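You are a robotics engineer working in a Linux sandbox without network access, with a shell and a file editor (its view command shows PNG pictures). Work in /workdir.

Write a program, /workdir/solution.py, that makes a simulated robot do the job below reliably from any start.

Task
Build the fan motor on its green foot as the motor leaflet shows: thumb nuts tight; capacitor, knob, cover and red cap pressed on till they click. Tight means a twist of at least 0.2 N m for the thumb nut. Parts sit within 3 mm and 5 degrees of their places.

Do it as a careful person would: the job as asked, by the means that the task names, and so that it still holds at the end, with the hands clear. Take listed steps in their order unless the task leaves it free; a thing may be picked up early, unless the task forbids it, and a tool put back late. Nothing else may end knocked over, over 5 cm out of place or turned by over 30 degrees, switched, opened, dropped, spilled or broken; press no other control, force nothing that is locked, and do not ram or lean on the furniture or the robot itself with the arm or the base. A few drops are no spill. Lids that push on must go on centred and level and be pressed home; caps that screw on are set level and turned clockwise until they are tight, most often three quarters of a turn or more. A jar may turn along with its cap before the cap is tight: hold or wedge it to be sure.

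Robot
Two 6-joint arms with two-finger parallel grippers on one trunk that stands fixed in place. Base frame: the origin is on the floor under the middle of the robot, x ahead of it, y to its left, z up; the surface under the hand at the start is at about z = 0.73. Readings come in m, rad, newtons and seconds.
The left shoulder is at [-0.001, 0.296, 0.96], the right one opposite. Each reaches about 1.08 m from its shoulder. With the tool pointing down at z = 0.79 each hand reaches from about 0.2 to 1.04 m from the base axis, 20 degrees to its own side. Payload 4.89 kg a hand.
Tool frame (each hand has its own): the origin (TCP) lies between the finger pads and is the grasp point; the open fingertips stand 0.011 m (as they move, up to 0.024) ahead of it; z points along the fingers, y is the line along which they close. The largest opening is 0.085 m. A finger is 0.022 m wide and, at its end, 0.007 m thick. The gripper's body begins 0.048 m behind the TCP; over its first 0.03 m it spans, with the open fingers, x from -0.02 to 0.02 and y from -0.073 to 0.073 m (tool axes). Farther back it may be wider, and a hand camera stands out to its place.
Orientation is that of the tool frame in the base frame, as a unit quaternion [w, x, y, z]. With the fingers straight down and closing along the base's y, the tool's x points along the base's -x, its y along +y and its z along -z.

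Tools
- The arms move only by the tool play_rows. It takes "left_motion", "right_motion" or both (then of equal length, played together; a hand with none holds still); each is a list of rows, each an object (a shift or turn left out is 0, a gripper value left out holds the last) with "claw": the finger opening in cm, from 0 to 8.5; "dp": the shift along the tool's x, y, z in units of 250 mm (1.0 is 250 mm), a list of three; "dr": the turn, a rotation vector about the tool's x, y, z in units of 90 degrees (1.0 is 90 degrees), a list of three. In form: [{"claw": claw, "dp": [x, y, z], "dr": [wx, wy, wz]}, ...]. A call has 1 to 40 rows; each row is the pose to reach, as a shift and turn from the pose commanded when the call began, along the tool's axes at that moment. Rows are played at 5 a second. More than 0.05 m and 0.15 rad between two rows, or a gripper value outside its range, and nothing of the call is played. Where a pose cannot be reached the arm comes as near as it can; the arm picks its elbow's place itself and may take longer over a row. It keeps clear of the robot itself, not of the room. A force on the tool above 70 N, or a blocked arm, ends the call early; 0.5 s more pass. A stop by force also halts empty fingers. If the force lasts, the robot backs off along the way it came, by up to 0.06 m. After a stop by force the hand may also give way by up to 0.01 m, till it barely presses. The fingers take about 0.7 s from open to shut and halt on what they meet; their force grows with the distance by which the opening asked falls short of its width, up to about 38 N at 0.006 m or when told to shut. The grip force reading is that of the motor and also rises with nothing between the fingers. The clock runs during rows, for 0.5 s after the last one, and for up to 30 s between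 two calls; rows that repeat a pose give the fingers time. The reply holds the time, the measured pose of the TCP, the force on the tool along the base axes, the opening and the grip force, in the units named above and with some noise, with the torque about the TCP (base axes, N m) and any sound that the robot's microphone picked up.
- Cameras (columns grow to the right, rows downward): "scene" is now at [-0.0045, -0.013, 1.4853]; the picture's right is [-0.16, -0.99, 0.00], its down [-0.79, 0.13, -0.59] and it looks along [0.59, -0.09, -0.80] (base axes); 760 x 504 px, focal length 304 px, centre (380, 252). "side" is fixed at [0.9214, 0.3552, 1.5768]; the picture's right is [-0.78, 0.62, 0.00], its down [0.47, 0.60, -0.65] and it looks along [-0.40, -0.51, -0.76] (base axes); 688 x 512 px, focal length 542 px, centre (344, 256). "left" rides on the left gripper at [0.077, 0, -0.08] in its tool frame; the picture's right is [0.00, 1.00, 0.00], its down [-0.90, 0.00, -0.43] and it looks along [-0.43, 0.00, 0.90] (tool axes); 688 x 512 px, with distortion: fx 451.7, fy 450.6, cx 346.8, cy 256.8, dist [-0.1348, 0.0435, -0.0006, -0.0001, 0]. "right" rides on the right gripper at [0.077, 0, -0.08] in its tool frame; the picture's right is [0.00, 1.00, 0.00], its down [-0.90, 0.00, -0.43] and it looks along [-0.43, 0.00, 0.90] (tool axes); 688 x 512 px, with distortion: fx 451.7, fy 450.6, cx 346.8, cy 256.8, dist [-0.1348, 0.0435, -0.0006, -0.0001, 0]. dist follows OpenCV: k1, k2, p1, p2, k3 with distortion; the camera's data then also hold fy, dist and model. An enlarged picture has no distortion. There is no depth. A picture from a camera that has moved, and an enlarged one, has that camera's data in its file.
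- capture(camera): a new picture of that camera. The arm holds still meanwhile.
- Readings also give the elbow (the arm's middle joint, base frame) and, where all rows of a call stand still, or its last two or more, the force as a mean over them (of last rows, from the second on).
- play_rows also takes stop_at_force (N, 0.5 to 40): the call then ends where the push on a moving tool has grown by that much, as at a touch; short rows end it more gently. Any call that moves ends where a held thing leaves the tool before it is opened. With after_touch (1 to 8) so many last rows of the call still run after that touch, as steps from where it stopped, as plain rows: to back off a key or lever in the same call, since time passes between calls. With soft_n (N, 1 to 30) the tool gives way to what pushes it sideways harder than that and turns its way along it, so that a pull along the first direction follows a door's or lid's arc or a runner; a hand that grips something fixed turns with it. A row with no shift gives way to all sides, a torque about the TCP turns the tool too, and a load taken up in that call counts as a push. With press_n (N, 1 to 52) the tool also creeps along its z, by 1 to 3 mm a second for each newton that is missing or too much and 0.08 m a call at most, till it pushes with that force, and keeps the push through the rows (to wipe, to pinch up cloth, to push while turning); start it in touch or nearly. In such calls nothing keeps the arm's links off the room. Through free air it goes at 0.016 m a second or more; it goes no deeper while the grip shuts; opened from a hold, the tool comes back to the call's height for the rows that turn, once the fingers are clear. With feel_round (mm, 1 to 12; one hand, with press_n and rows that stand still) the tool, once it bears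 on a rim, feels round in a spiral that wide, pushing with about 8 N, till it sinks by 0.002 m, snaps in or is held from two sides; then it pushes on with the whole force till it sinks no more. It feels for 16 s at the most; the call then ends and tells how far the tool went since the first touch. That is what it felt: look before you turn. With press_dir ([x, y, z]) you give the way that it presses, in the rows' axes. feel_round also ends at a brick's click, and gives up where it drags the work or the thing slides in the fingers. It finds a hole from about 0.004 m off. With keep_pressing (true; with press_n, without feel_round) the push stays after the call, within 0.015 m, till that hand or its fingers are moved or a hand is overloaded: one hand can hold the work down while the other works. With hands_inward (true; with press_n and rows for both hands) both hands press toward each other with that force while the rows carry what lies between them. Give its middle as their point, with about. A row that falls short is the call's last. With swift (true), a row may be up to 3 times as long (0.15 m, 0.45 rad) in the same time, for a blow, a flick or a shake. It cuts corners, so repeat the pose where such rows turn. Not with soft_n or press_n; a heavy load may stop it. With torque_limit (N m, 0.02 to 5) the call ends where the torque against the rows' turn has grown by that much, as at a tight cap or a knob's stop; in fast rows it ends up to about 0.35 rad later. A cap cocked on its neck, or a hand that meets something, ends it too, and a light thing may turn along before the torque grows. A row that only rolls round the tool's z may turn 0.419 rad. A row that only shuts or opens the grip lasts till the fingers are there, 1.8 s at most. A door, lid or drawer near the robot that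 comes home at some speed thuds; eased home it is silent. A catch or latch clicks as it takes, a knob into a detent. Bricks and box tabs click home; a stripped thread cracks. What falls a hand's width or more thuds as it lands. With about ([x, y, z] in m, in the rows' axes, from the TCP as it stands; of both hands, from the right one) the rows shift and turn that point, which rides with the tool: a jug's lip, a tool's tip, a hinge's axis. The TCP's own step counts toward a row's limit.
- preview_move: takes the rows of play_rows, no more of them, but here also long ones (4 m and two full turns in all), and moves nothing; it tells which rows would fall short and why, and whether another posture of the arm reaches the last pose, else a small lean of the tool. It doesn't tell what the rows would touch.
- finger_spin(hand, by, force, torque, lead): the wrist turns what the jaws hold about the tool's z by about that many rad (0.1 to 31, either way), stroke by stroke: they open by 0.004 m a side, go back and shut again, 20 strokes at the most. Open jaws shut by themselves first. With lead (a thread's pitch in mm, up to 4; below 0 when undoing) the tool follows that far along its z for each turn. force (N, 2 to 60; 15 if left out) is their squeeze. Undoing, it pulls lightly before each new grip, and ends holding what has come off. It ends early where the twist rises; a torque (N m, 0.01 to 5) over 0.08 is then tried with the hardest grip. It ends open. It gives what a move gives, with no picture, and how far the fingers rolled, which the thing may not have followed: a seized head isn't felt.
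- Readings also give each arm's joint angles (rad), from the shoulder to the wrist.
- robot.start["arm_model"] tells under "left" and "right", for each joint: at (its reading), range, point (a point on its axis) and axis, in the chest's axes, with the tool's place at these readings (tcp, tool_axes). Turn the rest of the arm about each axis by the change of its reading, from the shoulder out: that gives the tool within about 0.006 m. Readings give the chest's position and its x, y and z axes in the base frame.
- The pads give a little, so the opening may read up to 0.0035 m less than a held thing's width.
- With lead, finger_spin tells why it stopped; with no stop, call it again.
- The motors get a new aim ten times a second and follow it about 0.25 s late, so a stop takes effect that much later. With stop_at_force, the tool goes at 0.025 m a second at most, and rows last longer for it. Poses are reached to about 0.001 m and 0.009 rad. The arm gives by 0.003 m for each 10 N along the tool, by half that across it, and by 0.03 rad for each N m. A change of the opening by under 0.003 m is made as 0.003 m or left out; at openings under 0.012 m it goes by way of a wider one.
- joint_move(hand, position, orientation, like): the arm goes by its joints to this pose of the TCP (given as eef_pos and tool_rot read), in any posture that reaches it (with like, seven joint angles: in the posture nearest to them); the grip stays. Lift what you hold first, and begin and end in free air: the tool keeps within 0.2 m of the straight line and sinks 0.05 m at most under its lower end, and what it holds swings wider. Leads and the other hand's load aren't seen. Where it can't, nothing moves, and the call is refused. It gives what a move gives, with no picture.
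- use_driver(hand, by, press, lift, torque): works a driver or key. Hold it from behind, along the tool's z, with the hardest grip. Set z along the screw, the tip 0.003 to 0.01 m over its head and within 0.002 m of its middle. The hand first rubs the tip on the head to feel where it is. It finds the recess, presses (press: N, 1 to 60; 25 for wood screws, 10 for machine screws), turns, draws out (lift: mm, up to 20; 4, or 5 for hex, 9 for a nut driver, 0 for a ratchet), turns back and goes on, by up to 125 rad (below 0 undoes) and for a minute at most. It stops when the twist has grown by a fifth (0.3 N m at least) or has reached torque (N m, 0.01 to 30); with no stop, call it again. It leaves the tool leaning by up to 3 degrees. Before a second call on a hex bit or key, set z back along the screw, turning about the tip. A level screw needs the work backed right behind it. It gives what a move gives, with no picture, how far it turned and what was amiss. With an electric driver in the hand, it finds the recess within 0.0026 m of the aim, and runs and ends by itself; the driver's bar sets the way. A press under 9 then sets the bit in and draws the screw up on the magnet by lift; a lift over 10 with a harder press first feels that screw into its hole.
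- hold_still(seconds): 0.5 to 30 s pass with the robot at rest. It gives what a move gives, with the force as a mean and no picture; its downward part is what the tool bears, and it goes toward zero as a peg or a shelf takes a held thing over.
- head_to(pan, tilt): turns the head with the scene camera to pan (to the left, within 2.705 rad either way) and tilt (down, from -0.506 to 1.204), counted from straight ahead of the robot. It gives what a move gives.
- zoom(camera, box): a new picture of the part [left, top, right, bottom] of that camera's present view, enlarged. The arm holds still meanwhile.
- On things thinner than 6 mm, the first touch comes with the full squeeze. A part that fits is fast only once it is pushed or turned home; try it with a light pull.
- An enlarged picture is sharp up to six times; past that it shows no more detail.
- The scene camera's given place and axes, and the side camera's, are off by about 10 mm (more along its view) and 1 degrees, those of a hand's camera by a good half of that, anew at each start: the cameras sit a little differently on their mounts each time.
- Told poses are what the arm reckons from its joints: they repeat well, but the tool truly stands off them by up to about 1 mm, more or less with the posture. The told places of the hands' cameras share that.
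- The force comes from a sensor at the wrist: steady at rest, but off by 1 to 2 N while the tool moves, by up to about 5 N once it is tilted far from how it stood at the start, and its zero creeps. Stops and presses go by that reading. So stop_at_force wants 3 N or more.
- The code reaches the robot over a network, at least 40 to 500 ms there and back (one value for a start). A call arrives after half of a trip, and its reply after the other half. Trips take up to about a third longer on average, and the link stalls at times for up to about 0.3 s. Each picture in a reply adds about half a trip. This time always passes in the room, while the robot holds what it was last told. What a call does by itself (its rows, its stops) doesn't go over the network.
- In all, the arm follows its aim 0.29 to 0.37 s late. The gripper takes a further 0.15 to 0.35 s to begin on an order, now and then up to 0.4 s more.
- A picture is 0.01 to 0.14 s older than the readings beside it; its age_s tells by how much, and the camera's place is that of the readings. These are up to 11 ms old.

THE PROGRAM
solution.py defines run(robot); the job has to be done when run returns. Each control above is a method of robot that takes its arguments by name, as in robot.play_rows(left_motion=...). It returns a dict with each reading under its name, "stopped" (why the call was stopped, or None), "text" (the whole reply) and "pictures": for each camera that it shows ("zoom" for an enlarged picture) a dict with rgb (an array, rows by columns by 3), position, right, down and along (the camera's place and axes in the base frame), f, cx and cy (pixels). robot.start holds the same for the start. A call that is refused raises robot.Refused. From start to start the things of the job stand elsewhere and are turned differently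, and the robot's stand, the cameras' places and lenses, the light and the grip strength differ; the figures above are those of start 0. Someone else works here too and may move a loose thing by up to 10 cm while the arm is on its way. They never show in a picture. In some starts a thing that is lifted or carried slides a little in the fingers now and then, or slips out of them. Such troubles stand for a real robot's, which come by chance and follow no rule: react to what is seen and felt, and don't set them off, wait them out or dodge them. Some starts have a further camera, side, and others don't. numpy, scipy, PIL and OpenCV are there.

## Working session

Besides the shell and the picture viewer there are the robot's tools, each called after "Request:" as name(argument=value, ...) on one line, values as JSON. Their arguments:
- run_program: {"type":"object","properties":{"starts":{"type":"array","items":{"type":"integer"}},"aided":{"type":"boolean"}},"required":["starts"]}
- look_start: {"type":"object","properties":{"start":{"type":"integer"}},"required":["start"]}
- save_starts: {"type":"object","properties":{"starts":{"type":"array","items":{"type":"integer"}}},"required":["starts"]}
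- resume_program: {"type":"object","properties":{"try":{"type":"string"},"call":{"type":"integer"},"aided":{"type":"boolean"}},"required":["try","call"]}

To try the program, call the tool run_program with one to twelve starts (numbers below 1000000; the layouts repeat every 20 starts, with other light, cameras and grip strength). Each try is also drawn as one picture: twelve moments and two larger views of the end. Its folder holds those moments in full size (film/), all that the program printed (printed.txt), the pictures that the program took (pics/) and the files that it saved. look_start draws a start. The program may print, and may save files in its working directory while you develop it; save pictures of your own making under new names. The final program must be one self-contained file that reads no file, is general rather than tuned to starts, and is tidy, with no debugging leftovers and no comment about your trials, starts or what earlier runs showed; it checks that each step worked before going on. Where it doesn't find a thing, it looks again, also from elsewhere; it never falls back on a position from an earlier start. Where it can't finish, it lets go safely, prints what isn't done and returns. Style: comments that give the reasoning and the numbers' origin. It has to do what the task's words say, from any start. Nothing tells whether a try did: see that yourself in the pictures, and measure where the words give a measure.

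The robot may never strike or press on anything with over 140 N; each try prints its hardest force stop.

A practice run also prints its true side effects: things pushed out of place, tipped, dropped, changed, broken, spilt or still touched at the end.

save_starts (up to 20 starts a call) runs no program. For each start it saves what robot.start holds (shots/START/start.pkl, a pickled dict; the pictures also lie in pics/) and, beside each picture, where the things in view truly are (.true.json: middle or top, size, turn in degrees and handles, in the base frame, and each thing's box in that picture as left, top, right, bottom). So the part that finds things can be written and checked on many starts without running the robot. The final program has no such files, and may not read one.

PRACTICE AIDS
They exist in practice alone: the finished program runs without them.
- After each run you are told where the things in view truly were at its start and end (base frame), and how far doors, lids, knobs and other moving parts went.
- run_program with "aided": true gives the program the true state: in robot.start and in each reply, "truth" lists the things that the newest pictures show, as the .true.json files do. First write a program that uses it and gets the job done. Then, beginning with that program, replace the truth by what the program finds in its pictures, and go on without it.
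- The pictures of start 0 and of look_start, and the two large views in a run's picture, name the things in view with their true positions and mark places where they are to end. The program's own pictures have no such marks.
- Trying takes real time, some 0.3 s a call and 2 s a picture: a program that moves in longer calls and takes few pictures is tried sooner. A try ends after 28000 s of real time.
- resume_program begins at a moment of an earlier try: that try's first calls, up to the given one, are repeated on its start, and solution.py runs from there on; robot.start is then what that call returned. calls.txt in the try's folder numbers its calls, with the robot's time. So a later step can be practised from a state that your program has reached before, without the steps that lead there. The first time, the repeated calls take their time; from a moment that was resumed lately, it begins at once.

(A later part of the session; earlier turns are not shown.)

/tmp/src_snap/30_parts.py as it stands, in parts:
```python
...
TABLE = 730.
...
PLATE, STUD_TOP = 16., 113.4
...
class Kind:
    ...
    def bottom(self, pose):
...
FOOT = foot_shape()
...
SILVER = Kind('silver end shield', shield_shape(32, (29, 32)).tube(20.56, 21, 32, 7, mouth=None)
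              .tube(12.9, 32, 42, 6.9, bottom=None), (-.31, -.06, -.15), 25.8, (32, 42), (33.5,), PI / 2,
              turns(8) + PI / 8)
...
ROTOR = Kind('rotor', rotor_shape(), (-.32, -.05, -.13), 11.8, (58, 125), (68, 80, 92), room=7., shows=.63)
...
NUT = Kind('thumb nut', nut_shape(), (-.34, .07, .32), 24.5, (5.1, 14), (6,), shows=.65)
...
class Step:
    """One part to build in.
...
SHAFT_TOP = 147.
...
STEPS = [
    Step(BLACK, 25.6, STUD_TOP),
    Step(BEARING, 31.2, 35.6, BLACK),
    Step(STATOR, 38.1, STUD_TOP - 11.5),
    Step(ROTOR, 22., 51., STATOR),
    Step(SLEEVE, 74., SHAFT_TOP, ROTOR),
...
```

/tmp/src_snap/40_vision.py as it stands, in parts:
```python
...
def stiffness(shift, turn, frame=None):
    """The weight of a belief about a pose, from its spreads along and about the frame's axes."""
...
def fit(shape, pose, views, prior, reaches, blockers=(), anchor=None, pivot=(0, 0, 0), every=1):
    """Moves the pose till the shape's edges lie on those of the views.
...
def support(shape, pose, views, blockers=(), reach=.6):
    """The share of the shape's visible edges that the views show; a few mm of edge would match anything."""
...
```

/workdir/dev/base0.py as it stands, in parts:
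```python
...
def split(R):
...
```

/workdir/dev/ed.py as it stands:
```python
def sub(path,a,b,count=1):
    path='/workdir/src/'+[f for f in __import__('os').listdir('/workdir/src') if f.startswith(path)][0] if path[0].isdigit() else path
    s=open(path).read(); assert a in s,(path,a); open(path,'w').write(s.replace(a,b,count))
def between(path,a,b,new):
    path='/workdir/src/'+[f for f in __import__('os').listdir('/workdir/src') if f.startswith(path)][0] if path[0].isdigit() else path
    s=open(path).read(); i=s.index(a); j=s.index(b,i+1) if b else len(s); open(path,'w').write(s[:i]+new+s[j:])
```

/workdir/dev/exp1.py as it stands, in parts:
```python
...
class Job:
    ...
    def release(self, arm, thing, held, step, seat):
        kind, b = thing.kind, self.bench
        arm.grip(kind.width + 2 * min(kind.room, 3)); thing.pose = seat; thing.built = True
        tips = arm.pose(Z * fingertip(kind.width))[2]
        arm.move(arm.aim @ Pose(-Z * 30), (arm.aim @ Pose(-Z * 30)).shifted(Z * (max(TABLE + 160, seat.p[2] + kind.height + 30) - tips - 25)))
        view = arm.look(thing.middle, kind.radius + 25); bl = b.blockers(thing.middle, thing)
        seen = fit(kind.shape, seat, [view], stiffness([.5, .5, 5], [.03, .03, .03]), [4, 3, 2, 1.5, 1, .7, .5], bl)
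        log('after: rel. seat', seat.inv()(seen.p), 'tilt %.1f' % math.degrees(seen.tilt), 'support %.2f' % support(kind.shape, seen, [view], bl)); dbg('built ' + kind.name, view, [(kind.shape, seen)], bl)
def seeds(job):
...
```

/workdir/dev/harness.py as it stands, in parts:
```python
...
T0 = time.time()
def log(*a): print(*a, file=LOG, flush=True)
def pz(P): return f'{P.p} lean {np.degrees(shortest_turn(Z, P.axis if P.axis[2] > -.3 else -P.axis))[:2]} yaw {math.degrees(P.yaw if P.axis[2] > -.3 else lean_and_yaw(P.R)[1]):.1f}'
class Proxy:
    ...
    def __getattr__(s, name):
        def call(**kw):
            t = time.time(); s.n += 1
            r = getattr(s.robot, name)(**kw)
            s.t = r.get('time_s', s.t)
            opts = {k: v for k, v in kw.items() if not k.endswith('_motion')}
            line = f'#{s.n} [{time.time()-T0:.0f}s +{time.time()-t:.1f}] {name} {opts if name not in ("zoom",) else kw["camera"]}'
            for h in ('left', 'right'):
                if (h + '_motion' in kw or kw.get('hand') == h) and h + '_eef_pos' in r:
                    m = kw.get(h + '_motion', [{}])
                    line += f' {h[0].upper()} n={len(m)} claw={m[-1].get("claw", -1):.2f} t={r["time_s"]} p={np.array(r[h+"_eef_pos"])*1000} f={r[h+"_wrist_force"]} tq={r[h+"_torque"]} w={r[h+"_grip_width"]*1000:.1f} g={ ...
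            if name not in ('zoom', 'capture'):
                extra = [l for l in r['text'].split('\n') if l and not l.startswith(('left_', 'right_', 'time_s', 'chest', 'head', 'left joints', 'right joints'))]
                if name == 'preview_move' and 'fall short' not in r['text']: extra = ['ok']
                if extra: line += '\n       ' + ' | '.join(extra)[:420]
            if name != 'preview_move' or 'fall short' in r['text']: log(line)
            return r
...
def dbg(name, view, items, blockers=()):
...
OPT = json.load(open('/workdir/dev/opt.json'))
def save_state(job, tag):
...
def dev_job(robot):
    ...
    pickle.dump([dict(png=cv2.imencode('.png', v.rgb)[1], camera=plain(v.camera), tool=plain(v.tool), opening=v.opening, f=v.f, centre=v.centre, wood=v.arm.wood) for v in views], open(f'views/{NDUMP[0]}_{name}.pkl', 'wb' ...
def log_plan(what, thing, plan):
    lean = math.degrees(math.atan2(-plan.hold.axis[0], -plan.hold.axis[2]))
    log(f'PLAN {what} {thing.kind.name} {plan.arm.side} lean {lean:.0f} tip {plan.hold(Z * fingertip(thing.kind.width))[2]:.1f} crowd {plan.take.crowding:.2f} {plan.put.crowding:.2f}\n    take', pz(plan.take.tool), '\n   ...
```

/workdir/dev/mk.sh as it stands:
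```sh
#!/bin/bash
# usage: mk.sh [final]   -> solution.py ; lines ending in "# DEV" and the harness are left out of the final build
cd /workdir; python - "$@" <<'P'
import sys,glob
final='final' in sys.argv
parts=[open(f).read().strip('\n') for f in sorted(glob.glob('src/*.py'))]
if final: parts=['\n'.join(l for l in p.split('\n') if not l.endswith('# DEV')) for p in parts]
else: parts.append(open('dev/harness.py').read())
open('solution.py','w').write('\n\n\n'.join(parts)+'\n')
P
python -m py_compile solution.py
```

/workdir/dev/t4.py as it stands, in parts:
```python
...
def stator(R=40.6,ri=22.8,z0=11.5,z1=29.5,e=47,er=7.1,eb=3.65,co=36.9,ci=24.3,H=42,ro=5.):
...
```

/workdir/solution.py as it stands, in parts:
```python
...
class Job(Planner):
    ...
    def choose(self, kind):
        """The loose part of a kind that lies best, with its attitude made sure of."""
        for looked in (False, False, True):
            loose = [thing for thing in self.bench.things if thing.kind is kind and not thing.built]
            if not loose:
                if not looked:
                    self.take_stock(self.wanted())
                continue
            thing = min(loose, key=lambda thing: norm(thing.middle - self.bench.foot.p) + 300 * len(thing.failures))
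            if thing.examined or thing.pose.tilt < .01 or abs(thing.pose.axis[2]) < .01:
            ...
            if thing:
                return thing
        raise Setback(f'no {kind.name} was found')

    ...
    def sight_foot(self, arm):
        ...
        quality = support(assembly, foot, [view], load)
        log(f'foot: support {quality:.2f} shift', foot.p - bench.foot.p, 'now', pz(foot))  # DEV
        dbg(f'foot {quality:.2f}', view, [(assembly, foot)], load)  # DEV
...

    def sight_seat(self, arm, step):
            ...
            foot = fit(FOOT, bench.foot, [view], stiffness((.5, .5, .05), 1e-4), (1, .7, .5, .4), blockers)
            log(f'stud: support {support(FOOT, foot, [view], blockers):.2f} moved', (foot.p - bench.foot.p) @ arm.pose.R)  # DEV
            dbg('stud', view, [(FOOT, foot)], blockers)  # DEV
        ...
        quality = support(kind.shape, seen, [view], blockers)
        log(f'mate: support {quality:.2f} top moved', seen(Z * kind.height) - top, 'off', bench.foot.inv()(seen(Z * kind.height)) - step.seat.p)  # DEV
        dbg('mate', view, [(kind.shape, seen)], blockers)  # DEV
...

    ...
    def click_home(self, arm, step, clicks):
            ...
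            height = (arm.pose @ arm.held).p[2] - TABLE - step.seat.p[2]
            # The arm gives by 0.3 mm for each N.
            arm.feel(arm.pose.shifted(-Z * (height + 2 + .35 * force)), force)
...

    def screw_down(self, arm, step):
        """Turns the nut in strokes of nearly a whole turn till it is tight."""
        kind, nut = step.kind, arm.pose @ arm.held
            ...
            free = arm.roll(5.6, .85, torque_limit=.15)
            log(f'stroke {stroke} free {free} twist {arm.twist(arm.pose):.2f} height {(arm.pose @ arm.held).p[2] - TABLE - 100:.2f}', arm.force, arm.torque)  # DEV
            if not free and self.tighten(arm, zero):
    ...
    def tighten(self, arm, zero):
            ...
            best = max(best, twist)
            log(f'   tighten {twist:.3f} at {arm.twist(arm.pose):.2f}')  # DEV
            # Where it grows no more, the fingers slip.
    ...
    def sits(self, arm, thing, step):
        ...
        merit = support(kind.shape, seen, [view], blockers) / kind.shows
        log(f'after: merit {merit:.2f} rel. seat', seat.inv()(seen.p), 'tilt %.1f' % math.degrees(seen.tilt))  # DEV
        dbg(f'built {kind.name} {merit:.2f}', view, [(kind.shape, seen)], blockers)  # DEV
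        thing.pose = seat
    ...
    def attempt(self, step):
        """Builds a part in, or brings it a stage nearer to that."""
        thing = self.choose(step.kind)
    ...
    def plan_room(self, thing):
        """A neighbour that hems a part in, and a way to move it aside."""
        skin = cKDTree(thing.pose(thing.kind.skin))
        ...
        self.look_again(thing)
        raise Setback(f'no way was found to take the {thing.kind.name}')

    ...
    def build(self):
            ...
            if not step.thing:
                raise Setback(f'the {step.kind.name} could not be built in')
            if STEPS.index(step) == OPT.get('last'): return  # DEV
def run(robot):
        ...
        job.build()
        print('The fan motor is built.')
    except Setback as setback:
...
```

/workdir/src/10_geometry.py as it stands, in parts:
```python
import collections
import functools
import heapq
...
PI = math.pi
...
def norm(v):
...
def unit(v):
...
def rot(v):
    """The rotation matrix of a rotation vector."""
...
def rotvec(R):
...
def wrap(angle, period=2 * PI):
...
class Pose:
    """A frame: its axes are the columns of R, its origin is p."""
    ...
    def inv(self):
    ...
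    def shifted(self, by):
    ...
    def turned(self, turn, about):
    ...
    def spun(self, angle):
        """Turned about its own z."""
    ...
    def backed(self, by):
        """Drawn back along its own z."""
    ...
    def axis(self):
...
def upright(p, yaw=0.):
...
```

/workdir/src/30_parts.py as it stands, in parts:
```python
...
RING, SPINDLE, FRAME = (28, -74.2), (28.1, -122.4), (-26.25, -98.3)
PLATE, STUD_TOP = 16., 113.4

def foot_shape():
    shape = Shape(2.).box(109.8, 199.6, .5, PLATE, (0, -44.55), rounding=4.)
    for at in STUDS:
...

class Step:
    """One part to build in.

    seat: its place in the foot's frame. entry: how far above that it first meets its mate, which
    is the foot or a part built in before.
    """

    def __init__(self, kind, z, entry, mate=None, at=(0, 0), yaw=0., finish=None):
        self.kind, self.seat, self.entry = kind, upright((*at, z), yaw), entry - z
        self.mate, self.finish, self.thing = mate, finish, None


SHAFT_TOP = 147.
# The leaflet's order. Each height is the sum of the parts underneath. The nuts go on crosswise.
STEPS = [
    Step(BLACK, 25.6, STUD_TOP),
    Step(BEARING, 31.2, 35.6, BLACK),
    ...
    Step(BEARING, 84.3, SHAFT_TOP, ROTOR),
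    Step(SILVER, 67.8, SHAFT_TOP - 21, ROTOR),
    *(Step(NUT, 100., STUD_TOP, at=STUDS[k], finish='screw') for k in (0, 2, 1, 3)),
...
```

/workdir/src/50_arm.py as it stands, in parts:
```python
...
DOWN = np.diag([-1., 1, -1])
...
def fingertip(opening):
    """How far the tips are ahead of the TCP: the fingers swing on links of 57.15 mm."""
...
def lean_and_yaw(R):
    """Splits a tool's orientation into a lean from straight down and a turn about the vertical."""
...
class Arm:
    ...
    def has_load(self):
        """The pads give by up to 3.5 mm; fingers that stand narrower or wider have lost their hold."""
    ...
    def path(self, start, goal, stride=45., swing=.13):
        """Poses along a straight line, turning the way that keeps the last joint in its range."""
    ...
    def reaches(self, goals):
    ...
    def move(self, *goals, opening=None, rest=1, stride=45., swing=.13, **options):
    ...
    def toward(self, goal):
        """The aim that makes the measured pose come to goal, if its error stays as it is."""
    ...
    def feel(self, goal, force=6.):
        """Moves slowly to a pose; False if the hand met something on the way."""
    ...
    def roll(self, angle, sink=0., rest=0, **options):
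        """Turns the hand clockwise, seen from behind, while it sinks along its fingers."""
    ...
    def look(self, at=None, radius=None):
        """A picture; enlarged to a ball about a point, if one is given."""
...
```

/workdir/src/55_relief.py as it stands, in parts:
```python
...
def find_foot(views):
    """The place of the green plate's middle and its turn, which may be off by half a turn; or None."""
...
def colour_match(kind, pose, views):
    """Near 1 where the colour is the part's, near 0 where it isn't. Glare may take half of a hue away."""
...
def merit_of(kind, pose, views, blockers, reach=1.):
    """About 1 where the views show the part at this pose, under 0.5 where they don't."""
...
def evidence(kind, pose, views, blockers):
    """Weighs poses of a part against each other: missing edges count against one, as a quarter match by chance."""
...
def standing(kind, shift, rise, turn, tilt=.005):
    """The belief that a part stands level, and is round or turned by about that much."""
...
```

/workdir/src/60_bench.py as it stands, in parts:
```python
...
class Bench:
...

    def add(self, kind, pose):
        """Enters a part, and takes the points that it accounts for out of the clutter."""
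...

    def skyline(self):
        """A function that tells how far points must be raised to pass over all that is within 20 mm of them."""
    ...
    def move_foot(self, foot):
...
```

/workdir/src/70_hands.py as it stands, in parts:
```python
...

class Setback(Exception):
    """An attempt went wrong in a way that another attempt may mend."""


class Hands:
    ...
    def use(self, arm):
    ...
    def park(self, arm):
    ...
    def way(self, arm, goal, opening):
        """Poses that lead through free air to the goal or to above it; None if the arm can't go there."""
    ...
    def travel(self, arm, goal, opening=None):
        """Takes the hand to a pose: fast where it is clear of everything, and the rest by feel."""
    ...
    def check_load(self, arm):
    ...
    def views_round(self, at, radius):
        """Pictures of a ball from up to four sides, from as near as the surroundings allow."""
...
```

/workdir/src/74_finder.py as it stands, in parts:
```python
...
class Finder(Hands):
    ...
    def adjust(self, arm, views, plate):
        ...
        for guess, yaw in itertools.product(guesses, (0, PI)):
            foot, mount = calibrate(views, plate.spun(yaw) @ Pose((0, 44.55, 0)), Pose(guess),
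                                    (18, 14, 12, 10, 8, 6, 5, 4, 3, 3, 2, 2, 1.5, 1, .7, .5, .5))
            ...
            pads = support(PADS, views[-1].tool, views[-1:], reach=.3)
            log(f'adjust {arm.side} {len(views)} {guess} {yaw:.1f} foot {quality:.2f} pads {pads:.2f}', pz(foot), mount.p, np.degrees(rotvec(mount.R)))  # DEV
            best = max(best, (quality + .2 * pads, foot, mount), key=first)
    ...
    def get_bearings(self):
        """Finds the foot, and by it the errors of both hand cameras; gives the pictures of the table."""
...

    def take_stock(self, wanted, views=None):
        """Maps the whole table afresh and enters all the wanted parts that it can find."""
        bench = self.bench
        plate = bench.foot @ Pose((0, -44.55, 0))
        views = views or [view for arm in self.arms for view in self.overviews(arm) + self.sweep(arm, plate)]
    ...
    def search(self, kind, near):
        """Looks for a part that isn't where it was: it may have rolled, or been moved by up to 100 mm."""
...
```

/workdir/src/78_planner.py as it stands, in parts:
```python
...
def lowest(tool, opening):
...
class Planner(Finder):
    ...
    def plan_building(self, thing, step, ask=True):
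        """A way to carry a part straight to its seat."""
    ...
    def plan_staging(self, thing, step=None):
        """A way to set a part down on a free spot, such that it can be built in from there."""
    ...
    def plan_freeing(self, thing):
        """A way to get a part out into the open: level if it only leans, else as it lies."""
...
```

```bash
cd /workdir; cat > src/82_job.py <<'E'
# ---------------------------------------------------------------------------------------------
# Taking parts up and setting them down
# ---------------------------------------------------------------------------------------------

class Handler(Planner):
    def look_again(self, thing):
        """Replaces what is known of a loose part by what new pictures show; None if it isn't found nearby."""
        if thing in self.bench.things:
            self.bench.things.remove(thing)
        found = self.search(thing.kind, thing.middle)
        if found and norm(found.middle - thing.middle) < 4:
            found.failures, found.snags = thing.failures, thing.snags
        return found

    def sight_part(self, arm, thing):
        """The pose of a part as the hand sees it from just above; None if it doesn't lie as was thought."""
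        kind, blockers = thing.kind, self.bench.blockers(thing.middle, thing)
        views = [arm.look(thing.middle, kind.radius + 8)]
        prior = stiffness((3, 3, .2), (.003, .003, .1 if kind.period or thing.pose.tilt > .1 else 1e-4))
        starts = [thing.pose] + [thing.pose @ kind.flip] * (not kind.plain and not thing.examined)
        fits = [fit(kind.shape, start, views, prior, (3, 2, 1.5, 1, .7, .5), blockers, pivot=kind.middle)
                for start in starts]
        seen = max(fits, key=lambda pose: evidence(kind, pose, views, blockers))
        merit = merit_of(kind, seen, views, blockers, .6)
        log(f'hover: merit {merit:.2f} colour {colour_match(kind, seen, views):.2f} flip', [round(evidence(kind, pose, views, blockers)) for pose in fits], 'moved', seen.p - thing.pose.p, pz(seen))  # DEV
        dbg(f'hover {kind.name} {merit:.2f}', views[0], [(kind.shape, seen)], blockers)  # DEV
        same = seen is fits[0] and norm(seen(kind.middle) - thing.middle) < 4
        return seen if same and merit > (.45 if thing.examined else .7) else None

    def pick_up(self, thing, plan):
        """Looks at the part from just above, takes it and lifts it."""
        arm, kind, hold, tool = plan.arm, thing.kind, plan.take.hold, plan.take.tool
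        self.use(arm)
        back = (thing.pose(kind.skin)[:, 2].max() + 25 - tool(Z * fingertip(hold.wide))[2]) / -tool.axis[2]
        thing.failures.append(tool.R)
        self.travel(arm, tool.backed(back), hold.wide)
        seen = self.sight_part(arm, thing)
        if not seen:
            thing.failures.pop()
            self.look_again(thing)
            raise Setback(f'the {kind.name} was not as it had been seen')
        thing.pose, tool = seen, seen.spun(hold.spin) @ hold.pose
        arm.move(arm.toward(tool.backed(back - 15)))
        if not arm.feel(tool) and norm(arm.pose.p - tool.p) > 2:
            log('blocked', arm.pose.p - tool.p)  # DEV
            thing.snags.append(arm.pose)
            arm.move(arm.aim.backed(back), stride=15.)
            self.look_again(thing)
            raise Setback(f'the fingers met something on their way to the {kind.name}')
        log('at grasp: err', arm.pose.p - tool.p)  # DEV
        arm.grip(0)
        # Shutting, the fingers centre the part.
        held = arm.pose.inv() @ seen
        arm.load, arm.hold, arm.held = thing, hold, held.shifted(-Y * held(seen.inv()(tool.p))[1])
        self.bench.things.remove(thing)
        self.check_load(arm)
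        # The heaviest part weighs 10 N; what holds on harder is not to be torn off.
        free = arm.move(arm.aim.shifted(Z * 8), rest=0, stop_at_force=25.)
        self.check_load(arm)
        if not free:
            self.let_go(arm)
            raise Setback(f'the {kind.name} is stuck')
        arm.move(arm.aim.shifted(Z * 17), stride=10.)
        self.check_load(arm)

    def sight_load(self, arm):
        """Measures how the part lies in the fingers; False if it isn't seen there."""
        kind = arm.load.kind
        view = arm.look((arm.pose @ arm.held)(kind.middle), kind.radius + 10)
        due, axes = arm.pose @ arm.held, arm.pose.R
        grip = due.inv()(arm.pose(Z * (fingertip(arm.hold.width) - 4))) * Z
        # Mostly the part is as it was taken, or has turned onto its flats. It may also have slid or swung.
        tight, loose = stiffness((1, .5, .4), (.008, .02, .02), axes), stiffness((3, .7, 3), (.01, .15, .15), axes)
        starts = [(due.spun(by), tight, 1.) for by in ((0, -.13, .13, -.26, .26, -.39, .39) if kind.period else (0,))]
        starts += [(due.turned(axes[:, 1] * by, due(grip)).shifted(axes[:, 2] * down), loose, .88)
                   for by, down in ((0, 0), (-.15, 0), (.15, 0), (0, 3), (0, 7))]
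        found = []
        for start, prior, odds in starts:
            seen = fit(kind.shape, start, [view], prior, (3, 2, 1.5, 1, .7, .5, .4), pivot=grip, every=2)
            found.append((odds * support(kind.shape, seen, [view]) / kind.shows, seen))
        merit, seen = max(found, key=first)
        log(f'in hand: merit {merit:.2f} {np.array([m for m, _ in found])} shift', (seen(grip) - due(grip)) @ arm.pose.R, 'turn', np.degrees(rotvec(seen.R @ due.R.T)) @ arm.pose.R)  # DEV
        dbg(f'held {kind.name} {merit:.2f}', view, [(kind.shape, seen)])  # DEV
        if merit > .45:
            arm.held = arm.pose.inv() @ seen
        return merit > .45

    def let_go(self, arm):
        """Opens the fingers a little and draws them up; the part is entered where it was let go."""
        thing = arm.load
        thing.pose, arm.load = arm.pose @ arm.held, None
        self.bench.things.append(thing)
        arm.grip(min(arm.hold.wide, arm.hold.width + 6))
        cloud, across = self.bench.cloud(), arm.aim.R[:, 1]
        top = cloud[np.linalg.norm((cloud - thing.middle)[:, :2], axis=1) < 60, 2].max()
        # The pads first slide off along their own faces.
        off = arm.aim.shifted(20 * unit(Z - across * across[2]))
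        arm.move(off, off.shifted(Z * max(top + 20 - lowest(off, arm.opening), 0)), stride=15.)
        return thing

    def set_down(self, arm, pose):
        """Lowers the load till it stands on the table, or on the board if that is there."""
        self.travel(arm, pose.shifted(Z * 25) @ arm.held.inv())
        self.sight_load(arm)
        arm.move(arm.toward(pose.shifted(Z * 18) @ arm.held.inv()))
        arm.feel(pose.shifted(-Z * 8) @ arm.held.inv(), 4.)
        self.check_load(arm)
        self.bench.used.append(pose(arm.load.kind.middle))
        return self.let_go(arm)

    def stage(self, thing, plan):
        """Carries a part to a free spot and looks how it lies there."""
        self.pick_up(thing, plan)
        self.set_down(plan.arm, plan.put.frame.spun(-plan.take.hold.spin))
        thing.failures, thing.snags = [], []
        self.look_again(thing)

    def empty(self, arm):
        """Puts a part that is still held back where it was taken, or else straight down; gives the part."""
        thing = arm.load
        if arm.has_load():
            with contextlib.suppress(Setback):
                return self.set_down(arm, thing.pose)
        if arm.has_load():
            arm.feel(arm.pose.shifted(Z * (TABLE - 8 - thing.kind.bottom(arm.pose @ arm.held))), 4.)
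            return self.let_go(arm)
        # It has slipped out, and is looked for on whatever is below.
        pose, arm.load = arm.pose @ arm.held, None
        arm.grip(arm.hold.wide)
        arm.move(arm.aim.shifted(Z * 40), stride=15.)
        thing.pose = pose.shifted(Z * (self.bench.ground(pose(thing.kind.middle)) - thing.kind.bottom(pose)))
        return thing
E
cat > src/86_build.py <<'E'
# ---------------------------------------------------------------------------------------------
# Building
# ---------------------------------------------------------------------------------------------

class Job(Handler):
    def wanted(self):
        return [step.kind for step in STEPS if not step.thing]

    def choose(self, kind):
        """The loose part of a kind that lies best, with its attitude made sure of."""
        if not self.bench.loose(kind):
            self.take_stock(self.wanted())
        for thing in sorted(self.bench.loose(kind),
                            key=lambda thing: norm(thing.middle - self.bench.foot.p) + 300 * len(thing.failures)):
            sure = thing.examined or thing.pose.tilt < .01 or abs(thing.pose.axis[2]) < .01
            found = thing if sure else self.look_again(thing)
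            if found:
                return found
        raise Setback(f'no {kind.name} was found')

    def sight_foot(self, arm):
        """Measures where the foot is as the arm reckons in this posture."""
        bench, view, assembly = self.bench, arm.look(), self.bench.assembly()
        load = [(arm.load.kind.shape, arm.pose @ arm.held)]
        prior = stiffness((2, 2, .5), (1e-4, 1e-4, .02))
        foot = fit(assembly, bench.foot, [view], prior, (3, 2, 1.5, 1, .7, .5), load, every=2)
        quality = support(assembly, foot, [view], load)
        log(f'foot: support {quality:.2f} shift', foot.p - bench.foot.p, 'now', pz(foot))  # DEV
        dbg(f'foot {quality:.2f}', view, [(assembly, foot)], load)  # DEV
        if quality < .2:
            self.look_again(self.empty(arm))
            self.find_foot_again()
            raise Setback('the foot was not where it had been')
        bench.move_foot(foot)

    def sight_seat(self, arm, step):
        """Measures the foot and the part's mate; gives the seat as it is entered and as it ends."""
        self.sight_foot(arm)
        bench, load = self.bench, [(arm.load.kind.shape, arm.pose @ arm.held)]
        seat = bench.foot @ step.seat
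        if step.kind is NUT:
            top = seat.p + Z * step.entry
            view, blockers = arm.look(top, 30), bench.blockers(top, FOOT) + load
            foot = fit(FOOT, bench.foot, [view], stiffness((.5, .5, .05), 1e-4), (1, .7, .5, .4), blockers)
            log(f'stud: support {support(FOOT, foot, [view], blockers):.2f} moved', (foot.p - bench.foot.p) @ arm.pose.R)  # DEV
            dbg('stud', view, [(FOOT, foot)], blockers)  # DEV
            seat = foot @ step.seat
        if not step.mate:
            return seat, seat
        mate = next(thing for thing in bench.things if thing.built and thing.kind is step.mate)
        kind = mate.kind
        top = mate.pose(Z * kind.height)
        view = arm.look(top - Z * 10, 35) if kind is ROTOR else arm.look(mate.middle, kind.radius + 5)
        # The rotor stands in its lower bearing, and may lean within the stator.
        prior, pivot = standing(kind, .6, .15, .02, .015 if kind is ROTOR else .003), Z * 14 * (kind is ROTOR)
        blockers = bench.blockers(top, mate) + load
        seen = fit(kind.shape, mate.pose, [view], prior, (2, 1.5, 1, .7, .5, .4), blockers, pivot=pivot)
        quality = support(kind.shape, seen, [view], blockers)
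        log(f'mate: support {quality:.2f} top moved', seen(Z * kind.height) - top, 'off', bench.foot.inv()(seen(Z * kind.height)) - step.seat.p)  # DEV
        dbg('mate', view, [(kind.shape, seen)], blockers)  # DEV
        if quality > .25:
            mate.pose = seen
        entry = seat.shifted((mate.pose(Z * kind.height) - seat.p) * [1, 1, 0])
        return entry, seat if step.kind is SILVER else entry

    @staticmethod
    def height(arm, seat):
        """How far the load is above its seat."""
        return (arm.pose @ arm.held).p[2] - seat.p[2]

    def insert(self, arm, step, spin):
        """Lowers the load onto its seat; where it catches, it is sighted again and tried a little to the side."""
        def tool(seat, height):
            return seat.spun(spin).shifted(Z * height) @ arm.held.inv()

        cross = [X, -X, Y, -Y]
        for offsets in ([0 * X], [0 * X] + [.8 * way for way in cross], [1.6 * way for way in cross]):
            # From 35 mm over the shaft the camera sees past the part to the shaft's top.
            self.travel(arm, tool(self.bench.foot @ step.seat, step.entry + (35 if step.mate is ROTOR else 12)))
            if not self.sight_load(arm):
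                raise Setback(f'the {step.kind.name} does not lie in the fingers as it should')
            entry, seat = self.sight_seat(arm, step)
            # The silver shield goes over the shaft, which may lean, and brings it upright before it meets the studs.
            stages = [(entry, step.entry - 6), (seat, step.entry - 12)] * (seat is not entry) + [(seat, -3)]
            for offset in offsets:
                aside = rot(Z * lean_and_yaw(arm.pose.R)[1]) @ offset
                arm.move(arm.toward(tool(entry.shifted(aside), step.entry + 4)))
                for place, height in stages:
                    if not arm.feel(tool(place.shifted(aside), height)):
                        break
                self.check_load(arm)
                log(f'down {offset[:2]}: height {self.height(arm, seat):.2f} off', ((arm.pose @ arm.held).p - seat.p)[:2], 'force', arm.force)  # DEV
                if self.height(arm, seat) < step.inside:
                    return seat
                arm.move(arm.aim.shifted(Z * (step.entry + 4 - self.height(arm, seat))), stride=15.)
        raise Setback(f'the {step.kind.name} would not go onto its seat')

    def press(self, arm, seat, force):
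        """The arm gives by 0.3 mm for each N."""
        arm.feel(arm.pose.shifted(-Z * (max(self.height(arm, seat), 0) + 2 + .35 * force)), force)
        log(f'pressed {force}: height {self.height(arm, seat):.2f} clicks', arm.clicks, arm.force)  # DEV

    def click_home(self, arm, seat, clicks):
        """Pushes the load down, harder each time, till it clicks, and then the rest of the way."""
        for force in (12, 20, 28, 36, 40):
            if arm.clicks == clicks:
                self.press(arm, seat, force)
        fast = arm.clicks > clicks or self.holds_on(arm)
        if fast:
            self.press(arm, seat, 15)
        return fast

    @staticmethod
    def holds_on(arm):
        """Tries the load with a light pull, after easing off the push."""
        arm.move(arm.aim.shifted(Z * .3 * max(arm.force[2], 0)))
        return not arm.feel(arm.pose.shifted(Z * 6), 4.) and arm.has_load()

    def grip_anew(self, arm, twist):
        """Lets go of the nut, turns the wrist's last joint to twist and grips again; gives the torque's zero."""
        arm.grip(NUT.width + 6)
        arm.roll(arm.twist(arm.aim) - twist)
        zero = arm.torque[2]
        arm.grip(0)
        self.check_load(arm)
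        return zero

    def screw_down(self, arm):
        """Turns the nut in strokes of nearly a whole turn till it is tight."""
        nut = arm.pose @ arm.held
        tool = upright(nut.p + Z * (NUT.tips[0] + fingertip(NUT.width)), lean_and_yaw(arm.pose.R)[1]) @ Pose(R=DOWN)
        arm.grip(NUT.width + 6)
        arm.move(arm.toward(tool))
        arm.held = arm.pose.inv() @ nut
        # The thread's pitch is just under 1 mm, and the nut has 6.4 mm to go: seven or eight strokes.
        for stroke in range(12):
            zero = self.grip_anew(arm, 2.8)
            free = arm.roll(5.6, .85, torque_limit=.15)
            log(f'stroke {stroke} free {free} twist {arm.twist(arm.pose):.2f} height {(arm.pose @ arm.held).p[2] - TABLE - 100:.2f}', arm.force, arm.torque)  # DEV
            if not free and self.tighten(arm, zero):
                if stroke > 3:
                    return True
                # Tight so soon, it is cocked on the thread.
                for _ in range(stroke + 2):
                    self.grip_anew(arm, -2.8)
                    arm.roll(-5.6, -.85)
                break
        if self.holds_on(arm):
            self.let_go(arm)
            raise Stop('a thumb nut is on its stud, but could not be made tight')
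        return False

    @staticmethod
    def tighten(arm, zero):
        """Turns on in short steps, reading the twist at rest; it grows by 0.3 to 0.6 N m for each rad."""
        best, enough = 0., 1.12 * TIGHT
        while arm.twist(arm.aim) > -2.7 and best < 1.5 * TIGHT:
            arm.roll(min(.3 if best < .75 * TIGHT else .12, arm.twist(arm.aim) + 2.85), rest=2)
            twist = arm.torque[2] - zero
            best = max(best, twist)
            log(f'   tighten {twist:.3f} at {arm.twist(arm.pose):.2f}')  # DEV
            # Where it falls again, the fingers have slipped over the knurl and can do no more.
            if best > enough and twist < best - .025:
                break
        return best > enough

    def sits(self, thing, step, views):
        """Whether pictures show a part on its seat, within the task's 3 mm and 5 degrees."""
        bench, kind = self.bench, thing.kind
        blockers, seat = bench.blockers(thing.middle, thing), bench.foot @ step.seat
        turn = thing.pose.yaw - seat.yaw
        seat = seat.spun(turn - wrap(turn, kind.period) if kind.period else turn)
        prior = standing(kind, 1., .7, .02, .02)
        seen = fit(kind.shape, seat, views, prior, (2, 1.5, 1, .7, .5), blockers, pivot=kind.middle)
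        merit = support(kind.shape, seen, views, blockers) / kind.shows
        log(f'after: merit {merit:.2f} rel. seat', seat.inv()(seen(kind.middle)) - kind.middle, 'tilt %.1f' % math.degrees(seen.tilt))  # DEV
        [dbg(f'built {kind.name} {merit:.2f}', view, [(kind.shape, seen)], blockers) for view in views]  # DEV
        if merit < .4 or norm(seen(kind.middle) - seat(kind.middle)) > 3 or seen.tilt > math.radians(5):
            return False
        thing.pose = seat
        return True

    def build_in(self, thing, step, plan):
        arm, kind, clicks = plan.arm, thing.kind, plan.arm.clicks
        spin = plan.put.frame.yaw - (self.bench.foot @ step.seat).yaw - plan.take.hold.spin
        self.pick_up(thing, plan)
        seat = self.insert(arm, step, spin)
        if step.finish == 'screw' and not self.screw_down(arm):
            raise Setback('the thumb nut did not take its thread')
        if step.finish == 'click' and not self.click_home(arm, seat, clicks):
            raise Setback(f'the {kind.name} did not click')
        self.let_go(arm)
        if not (self.sits(thing, step, [arm.look(thing.middle, kind.radius + 20)])
                or self.sits(thing, step, self.views_round(thing.middle, kind.radius + 16))):
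            self.look_again(thing)
            raise Setback(f'the {kind.name} does not sit on its seat')
        thing.built, step.thing = True, thing

    def attempt(self, step):
        """Builds a part in, or brings it a stage nearer to that."""
        thing = self.choose(step.kind)
        plan = self.plan_building(thing, step)
        if plan:
            log_plan('build', thing, plan)  # DEV
            self.build_in(thing, step, plan)
            return
        plan = self.plan_staging(thing, step) or self.plan_freeing(thing)
        if not plan:
            thing, plan = self.plan_room(thing)
        log_plan('stage', thing, plan)  # DEV
        self.stage(thing, plan)

    def plan_room(self, thing):
        """A neighbour that hems a part in, and a way to move it aside."""
        skin = cKDTree(thing.pose(thing.kind.skin))
        gaps = [(skin.query(other.pose(other.kind.skin))[0].min(), other) for other in self.bench.things
                if other is not thing and not other.built]
        thing.snags = []
        for gap, other in sorted(gaps, key=first):
            plan = self.plan_staging(other) if gap < 60 else None
            if plan:
                return other, plan
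        self.look_again(thing)
        raise Setback(f'no way was found to take the {thing.kind.name}')

    def do(self, step):
        """Tries till the step is done; setbacks are mended, up to a number that chance alone hardly reaches."""
        setbacks = 0
        for _ in range(16):
            try:
                for arm in self.arms:
                    if arm.load:
                        self.look_again(self.empty(arm))
                self.attempt(step)
            except (Setback, self.robot.Refused) as setback:
                print(f'Setback: {setback}.')
                log('SETBACK', setback)  # DEV
                setbacks += 1
            if step.thing:
                return
            if setbacks == OPT.get('setbacks', 8): break  # DEV
            if setbacks == 8:
                break
        raise Stop(f'the {step.kind.name} could not be built in')

    def build(self):
        if not self.bench.foot: self.take_stock(self.wanted(), self.get_bearings())  # DEV
        if False:  # DEV
            pass  # DEV
        #FINAL self.take_stock(self.wanted(), self.get_bearings())
        for step in STEPS:
            if step.thing: continue  # DEV
            save_state(self, STEPS.index(step))  # DEV
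            self.do(step)
            if STEPS.index(step) == OPT.get('last'): return  # DEV

    def leave(self):
        """Sets down what is still held, and takes the hands away."""
        for arm in self.arms:
            if arm.load:
                self.empty(arm)
            with contextlib.suppress(Setback, self.robot.Refused):
                self.park(arm)


def run(robot):
    job = Job(robot)
    job = dev_job(robot)  # DEV
    try:
        job.build()
        print('The fan motor is built.')
    except (Stop, robot.Refused) as reason:
        print(f'Stopped: {reason}. Not built in: {", ".join(kind.name for kind in job.wanted())}.')
    except Exception: log(traceback.format_exc()); print(traceback.format_exc()[-500:]); return  # DEV
    job.leave()
E
python - <<'E'
import sys;sys.path.insert(0,'dev')
from ed import *
sub('86',"""        if False:  # DEV
            pass  # DEV
""","")
sub('10','import functools','import contextlib\nimport functools')
sub('70','''class Setback(Exception):
    """An attempt went wrong in a way that another attempt may mend."""
''','''class Stop(Exception):
    """The job can't be finished."""


class Setback(Stop):
    """An attempt went wrong in a way that another attempt may mend."""
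''')
between('30','class Step:','SHAFT_TOP','''class Step:
    """One part to build in.

    seat: its place in the foot's frame. entry: how far above that it first meets its mate, which
    is the foot or a part built in before. inside: how far above its seat it is past all that it
    can catch on; from there it drops, clicks or is screwed home.
    """

    def __init__(self, kind, z, entry, mate=None, at=(0, 0), yaw=0., finish=None, inside=5.):
        self.kind, self.seat, self.entry = kind, upright((*at, z), yaw), entry - z
        self.inside = {'click': self.entry - .8, 'screw': 8.}.get(finish, min(inside, self.entry - 2.5))
        self.mate, self.finish, self.thing = mate, finish, None


TIGHT = .2
''')
sub('30',"Step(SILVER, 67.8, SHAFT_TOP - 21, ROTOR),","Step(SILVER, 67.8, SHAFT_TOP - 21, ROTOR, inside=3.5),")
sub('60','''    def add(self, kind, pose):''','''    def loose(self, kind):
        return [thing for thing in self.things if thing.kind is kind and not thing.built]

    def add(self, kind, pose):''')
sub('60','''    def skyline(self):''','''    def ground(self, at):
        """The height of what a thing would land on if it fell from a point."""
        cloud = self.cloud()
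        below = (np.linalg.norm((cloud - at)[:, :2], axis=1) < 8) & (cloud[:, 2] < at[2])
        return cloud[below, 2].max(initial=TABLE)

    def skyline(self):''')
sub('74','''    def take_stock(self''','''    def find_foot_again(self):
        """Finds the foot afresh, with what is built on it."""
        bench, assembly = self.bench, self.bench.assembly()
        views = self.views_round(bench.foot.p + Z * 40, 220)
        plate = find_foot(views) if views else None
        starts = [bench.foot] + [plate.spun(yaw) @ PLATE_MIDDLE.inv() for yaw in (0, PI) if plate]
        prior = stiffness((30, 30, .5), (1e-4, 1e-4, .3))
        fits = [fit(assembly, start, views, prior, (12, 8, 6, 4, 3, 2, 1.5, 1, .7), every=2) for start in starts]
        bench.move_foot(max([bench.foot, *fits], key=lambda foot: support(assembly, foot, views)))

    def take_stock(self''')
sub('74','plate.spun(yaw) @ Pose((0, 44.55, 0))','plate.spun(yaw) @ PLATE_MIDDLE.inv()')
sub('74','bench.foot @ Pose((0, -44.55, 0))','bench.foot @ PLATE_MIDDLE')
sub('30','PLATE, STUD_TOP = 16., 113.4','PLATE, PLATE_MIDDLE, STUD_TOP = 16., Pose((0, -44.55, 0)), 113.4')
sub('30','.5, PLATE, (0, -44.55), rounding','.5, PLATE, PLATE_MIDDLE.p[:2], rounding')
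sub('dev/mk.sh',"""if final: parts=['\\n'.join(l for l in p.split('\\n') if not l.endswith('# DEV')) for p in parts]""","""if final: parts=['\\n'.join(l.replace('#FINAL ','') for l in p.split('\\n') if not l.endswith('# DEV')) for p in parts]""")
between('dev/harness.py','def log_plan',None,'''def log_plan(what, thing, plan):
    h = plan.take.hold; lean = math.degrees(math.atan2(-h.pose.axis[0], -h.pose.axis[2]))
    log(f'PLAN {what} {thing.kind.name} {plan.arm.side} lean {lean:.0f} width {h.width:.1f} cost {h.cost:.2f} tip {h.pose(Z * fingertip(h.width))[2]:.1f} crowd {plan.take.crowding:.2f} {plan.put.crowding:.2f}\\n    take', pz(plan.take.tool), '\\n    put', pz(plan.put.tool))
''')
sub('dev/harness.py',"            t = time.time(); s.n += 1\n","            t = time.time(); s.n += 1\n            if t - T0 > OPT.get('cap', 4500): raise RuntimeError('dev cap')\n")
E
dev/mk.sh; cat /tmp/a.txt | cut -c1-140
```

```text
(no output)
```

```bash
cd /workdir; sleep 200; ps aux | grep t20 | head -2; cat /tmp/a.txt | cut -c1-140; grep -h "claw=0.00" -A1 runs/020_start2/log.txt | grep -o "f=\[[^]]*\]" | head -0; for s in 2 12 9 7 13 6; do grep -o "g=[0-9.]*" runs/020_start$s/log.txt | sort -t= -k2 -n | tail -1; done; grep -A6 "PLAN build stator" -A22 runs/020_start2/log.txt | grep "^#" | cut -c1-200 | tail -5
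```

```text
agent    16473  0.0  0.0   4320  2688 ?        S    08:22   0:00 grep t20
20.9 2 thumb nut 1.08 [ 620.1 -183.7  740.7] 48 low 0.2 8s 203/1.08/48 201/1.08/48 141/0.88/132 138/0.87/132 31/0.52/0 25/0.52/0
20.9 3 bearing 1.14 [ 427.1 -275.1  735.3] 0 low 0.3 7s 703/1.14/0 702/1.14/0 701/1.14/0 163/0.60/0 87/0.51/28 83/0.52/29
20.9 4 stator 0.97 [452.9 198.2 750.7] 0 low -0.1 13s 435/0.97/0 14/0.62/0 -249/0.35/46 -252/0.35/46 -254/0.35/47 -255/0.30/66
20.9 5 thumb nut 1.17 [730.6  -9.6 736.9] 0 low -0.1 10s 238/1.17/0 236/1.16/0 236/1.16/0 235/1.16/0 196/0.99/178 184/0.97/178
20.9 6 terminal block 0.06 [ 650.8 -393.6  744.3] 115 low 2.6 8s 2/0.06/115 2/0.06/155 1/0.05/135 -0/0.05/115 -0/0.05/115 -1/0.05/155
20.9 8 terminal block 1.15 [ 636.  -294.7  748. ] 0 low 10.5 7s 482/1.15/0 481/1.15/0 479/1.15/0 479/1.15/0 479/1.15/0 262/1.16/180
20.9 9 terminal block 1.17 [ 636.  -294.7  748.1] 0 low 10.6 11s 502/1.17/0 502/1.17/0 502/1.17/0 498/1.16/0 498/1.16/0 281/1.19/180
20.9 10 terminal block 1.19 [ 635.9 -294.7  748.2] 0 low 10.7 11s 491/1.19/0 491/1.19/0 491/1.19/0 486/1.19/0 486/1.19/0 486/1.19/0
20.9 11 terminal block 1.15 [ 635.9 -294.9  748.2] 0 low 10.7 11s 492/1.15/0 492/1.15/0 492/1.15/0 489/1.14/0 489/1.14/0 278/1.18/180
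20.9 12 terminal block 1.15 [ 636.  -294.8  748.2] 0 low 10.7 8s 498/1.15/0 498/1.15/0 498/1.15/0 497/1.15/0 497/1.15/0 276/1.17/180
20.9 13 terminal block 1.20 [ 636.  -294.7  748.2] 0 low 10.7 10s 518/1.20/0 517/1.20/0 517/1.20/0 517/1.19/0 517/1.19/0 286/1.22/180
20.9 14 terminal block 1.14 [ 635.9 -294.7  748.2] 0 low 10.7 9s 492/1.14/0 492/1.14/0 492/1.14/0 491/1.15/0 491/1.15/0 491/1.15/0
20.9 15 terminal block 1.15 [ 635.9 -294.8  748.2] 0 low 10.7 6s 490/1.15/0 490/1.15/0 490/1.15/0 483/1.13/0 483/1.13/0 270/1.16/180
20.9 16 terminal block 1.16 [ 635.9 -294.9  748.3] 0 low 10.8 9s 488/1.16/0 488/1.16/0 488/1.16/0 484/1.15/0 484/1.15/0 484/1.15/0
20.9 17 terminal block 1.11 [ 636.  -294.9  748.2] 0 low 10.7 11s 455/1.11/0 455/1.11/0 455/1.11/0 453/1.10/0 453/1.10/0 453/1.10/0
20.9 18 terminal block 1.11 [ 636.1 -294.8  748.3] 0 low 10.8 8s 456/1.11/0 456/1.11/0 456/1.11/0 454/1.10/0 454/1.10/0 253/1.13/180
20.9 19 terminal block 1.19 [ 636.  -294.8  748.2] 0 low 10.7 9s 511/1.19/0 511/1.19/0 511/1.19/0 511/1.19/0 503/1.17/0 503/1.17/0
20.8 2 rotor 0.89 [594.  151.3 752.6] 90 low 0.9 15s 378/0.89/90 377/0.89/90 -66/0.08/89 -69/0.09/90 -78/0.09/88 -216/0.12/48
20.2 2 thumb nut 1.10 [757.5  53.7 737.3] 0 low 0.3 8s 192/1.10/0 190/1.09/0 189/1.09/0 188/1.09/0 148/0.92/179 142/0.90/178
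20.2 3 thumb nut 0.33 [686.4 179.2 758.6] 65 low 16.5 9s -11/0.33/65 -12/0.32/105 -13/0.33/74 -17/0.29/109 -26/0.23/72 -27/0.27/77
20.2 4 thumb nut 1.14 [ 734.3 -204.6  740.9] 49 low 0.3 7s 207/1.14/49 204/1.13/49 203/1.12/49 138/0.91/131 46/0.59/0 45/0.59/0
20.2 5 bearing 1.15 [ 696.5 -365.1  741.3] 22 low 0.6 5s 655/1.15/22 655/1.16/22 655/1.16/22 655/1.16/22 654/1.15/22 654/1.16/22
20.2 6 bearing 0.93 [559.2 169.  735.8] 0 low 0.8 9s 407/0.93/0 404/0.93/0 402/0.93/0 142/0.60/0 77/0.53/0 55/0.47/37
20.2 7 thumb nut 1.02 [490.9 110.1 737.8] 0 low 0.8 6s 169/1.02/0 165/1.02/0 165/1.02/0 164/1.02/0 163/1.01/0 128/0.87/178
20.2 8 capacitor 0.88 [479.8 190.  742.6] 90 low -0.1 6s 294/0.88/90 294/0.88/90 294/0.88/90 294/0.88/90 292/0.88/90 100/0.55/89
20.12 2 rotor 0.88 [509.1  88.3 751.5] 90 low -0.2 10s 344/0.88/90 344/0.88/90 -20/0.47/77 -120/0.31/89 -170/0.21/102 -176/0.23/123
20.12 3 silver end shield 1.17 [330.3 -19.7 750.9] 0 low -0.1 12s 2605/1.17/0 1129/0.73/0 -63/0.45/0 -295/0.33/161 -368/0.30/167 -392/0.15/1
20.12 4 capacitor 1.11 [ 545.8 -467.8  748.7] 107 low -0.2 4s 431/1.11/107 431/1.11/107 431/1.11/107 431/1.11/107 429/1.11/107 427/1.11/107
20.12 5 capacitor 1.13 [630.7 -69.5 742.3] 90 low -0.3 9s 506/1.13/90 506/1.13/90 506/1.13/90 505/1.13/90 162/0.60/89 18/0.43/104
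20.13 2 rotor 0.17 [897.9 161.1 758.1] 79 low 0.2 8s -27/0.17/79 -67/0.10/67 -84/0.17/139 -143/0.19/50 -150/0.13/106 -150/0.15/65
20.13 3 rotor 0.98 [869.  180.4 769.1] 58 low 1.1 10s 479/0.98/58 -108/0.37/77 -139/0.23/91 -146/0.19/90 -146/0.19/122 -152/0.19/90
20.13 4 bearing 1.05 [ 916.9 -245.5  736. ] 0 low 1.0 5s 567/1.05/0 564/1.05/0 562/1.05/0 65/0.49/28 56/0.47/41 51/0.46/38
20.13 5 capacitor 1.07 [ 722.2 -338.   743.2] 90 low 0.5 6s 416/1.07/90 416/1.06/90 416/1.06/90 415/1.06/90 415/1.06/90 -21/0.32/134
20.13 6 capacitor 1.05 [ 722.4 -338.   743. ] 90 low 0.4 6s 404/1.05/90 403/1.05/90 403/1.05/90 403/1.05/90 403/1.05/90 402/1.05/90
20.13 7 capacitor 1.10 [ 722.2 -337.9  743.2] 90 low 0.5 5s 449/1.10/90 449/1.10/90 449/1.10/90 449/1.10/90 449/1.10/90 449/1.10/90
20.13 8 capacitor 1.08 [ 722.3 -337.8  743.2] 90 low 0.5 6s 435/1.08/90 435/1.08/90 435/1.08/90 435/1.08/90 434/1.08/90 434/1.08/90
20.13 9 capacitor 1.05 [ 722.1 -338.   743.2] 89 low 0.4 6s 401/1.05/89 401/1.05/89 401/1.05/89 401/1.05/89 401/1.05/89 400/1.05/89
20.13 10 capacitor 1.08 [ 722.2 -338.   743.2] 90 low 0.5 6s 435/1.08/90 435/1.08/90 434/1.08/90 434/1.08/90 434/1.08/90 434/1.08/90
20.13 11 capacitor 1.06 [ 722.3 -338.6  743. ] 90 low 0.3 6s 410/1.06/90 410/1.06/90 410/1.06/90 410/1.06/90 410/1.06/90 -36/0.29/160
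20.13 12 capacitor 1.12 [ 722.4 -339.   743.4] 90 low 0.9 6s 467/1.12/90 467/1.11/90 467/1.11/90 467/1.11/90 467/1.11/90 210/0.65/90
20.13 13 capacitor 1.05 [ 722.3 -340.1  743.1] 89 low 0.3 5s 405/1.05/89 405/1.05/89 405/1.05/89 405/1.05/89 405/1.05/89 404/1.05/89
20.13 14 capacitor 1.10 [ 722.5 -340.3  743.4] 90 low 0.7 6s 467/1.10/90 467/1.10/90 467/1.10/90 466/1.10/90 465/1.10/90 465/1.10/90
20.13 15 capacitor 0.99 [ 722.5 -340.8  743.1] 90 low 0.3 6s 363/0.99/90 362/0.99/89 362/0.99/89 362/0.99/89 362/0.99/89 362/0.99/89
20.13 16 capacitor 1.10 [ 722.7 -340.9  743.5] 90 low 0.8 5s 471/1.10/90 469/1.10/90 469/1.10/90 468/1.10/90 468/1.10/90 468/1.10/90
g=29.6
g=39.8
g=45.6
g=33.8
g=40.5
g=36.5
#176 [616s +1.1] zoom right
#177 [618s +1.2] zoom right
#178 [619s +0.9] play_rows {} R n=2 claw=-1.00 t=294.2 p=[611.7  40.2 868.4] f=[0.2, 0.3, -4.5] tq=[-0.03, 0.01, 0.02] w=80.8 g=29.0
#179 [623s +4.3] play_rows {'stop_at_force': 6.0} R n=3 claw=-1.00 t=298.0 p=[611.8  39.5 801.4] f=[-0.3, 1.2, -5.3] tq=[-0.05, 0.0, 0.05] w=80.8 g=29.1
#180 [624s +1.3] play_rows {} R n=2 claw=8.50 t=299.3 p=[611.8  39.6 801.5] f=[0.0, -0.1, 0.4] tq=[0.01, -0.01, 0.01] w=85.1 g=0.0
```

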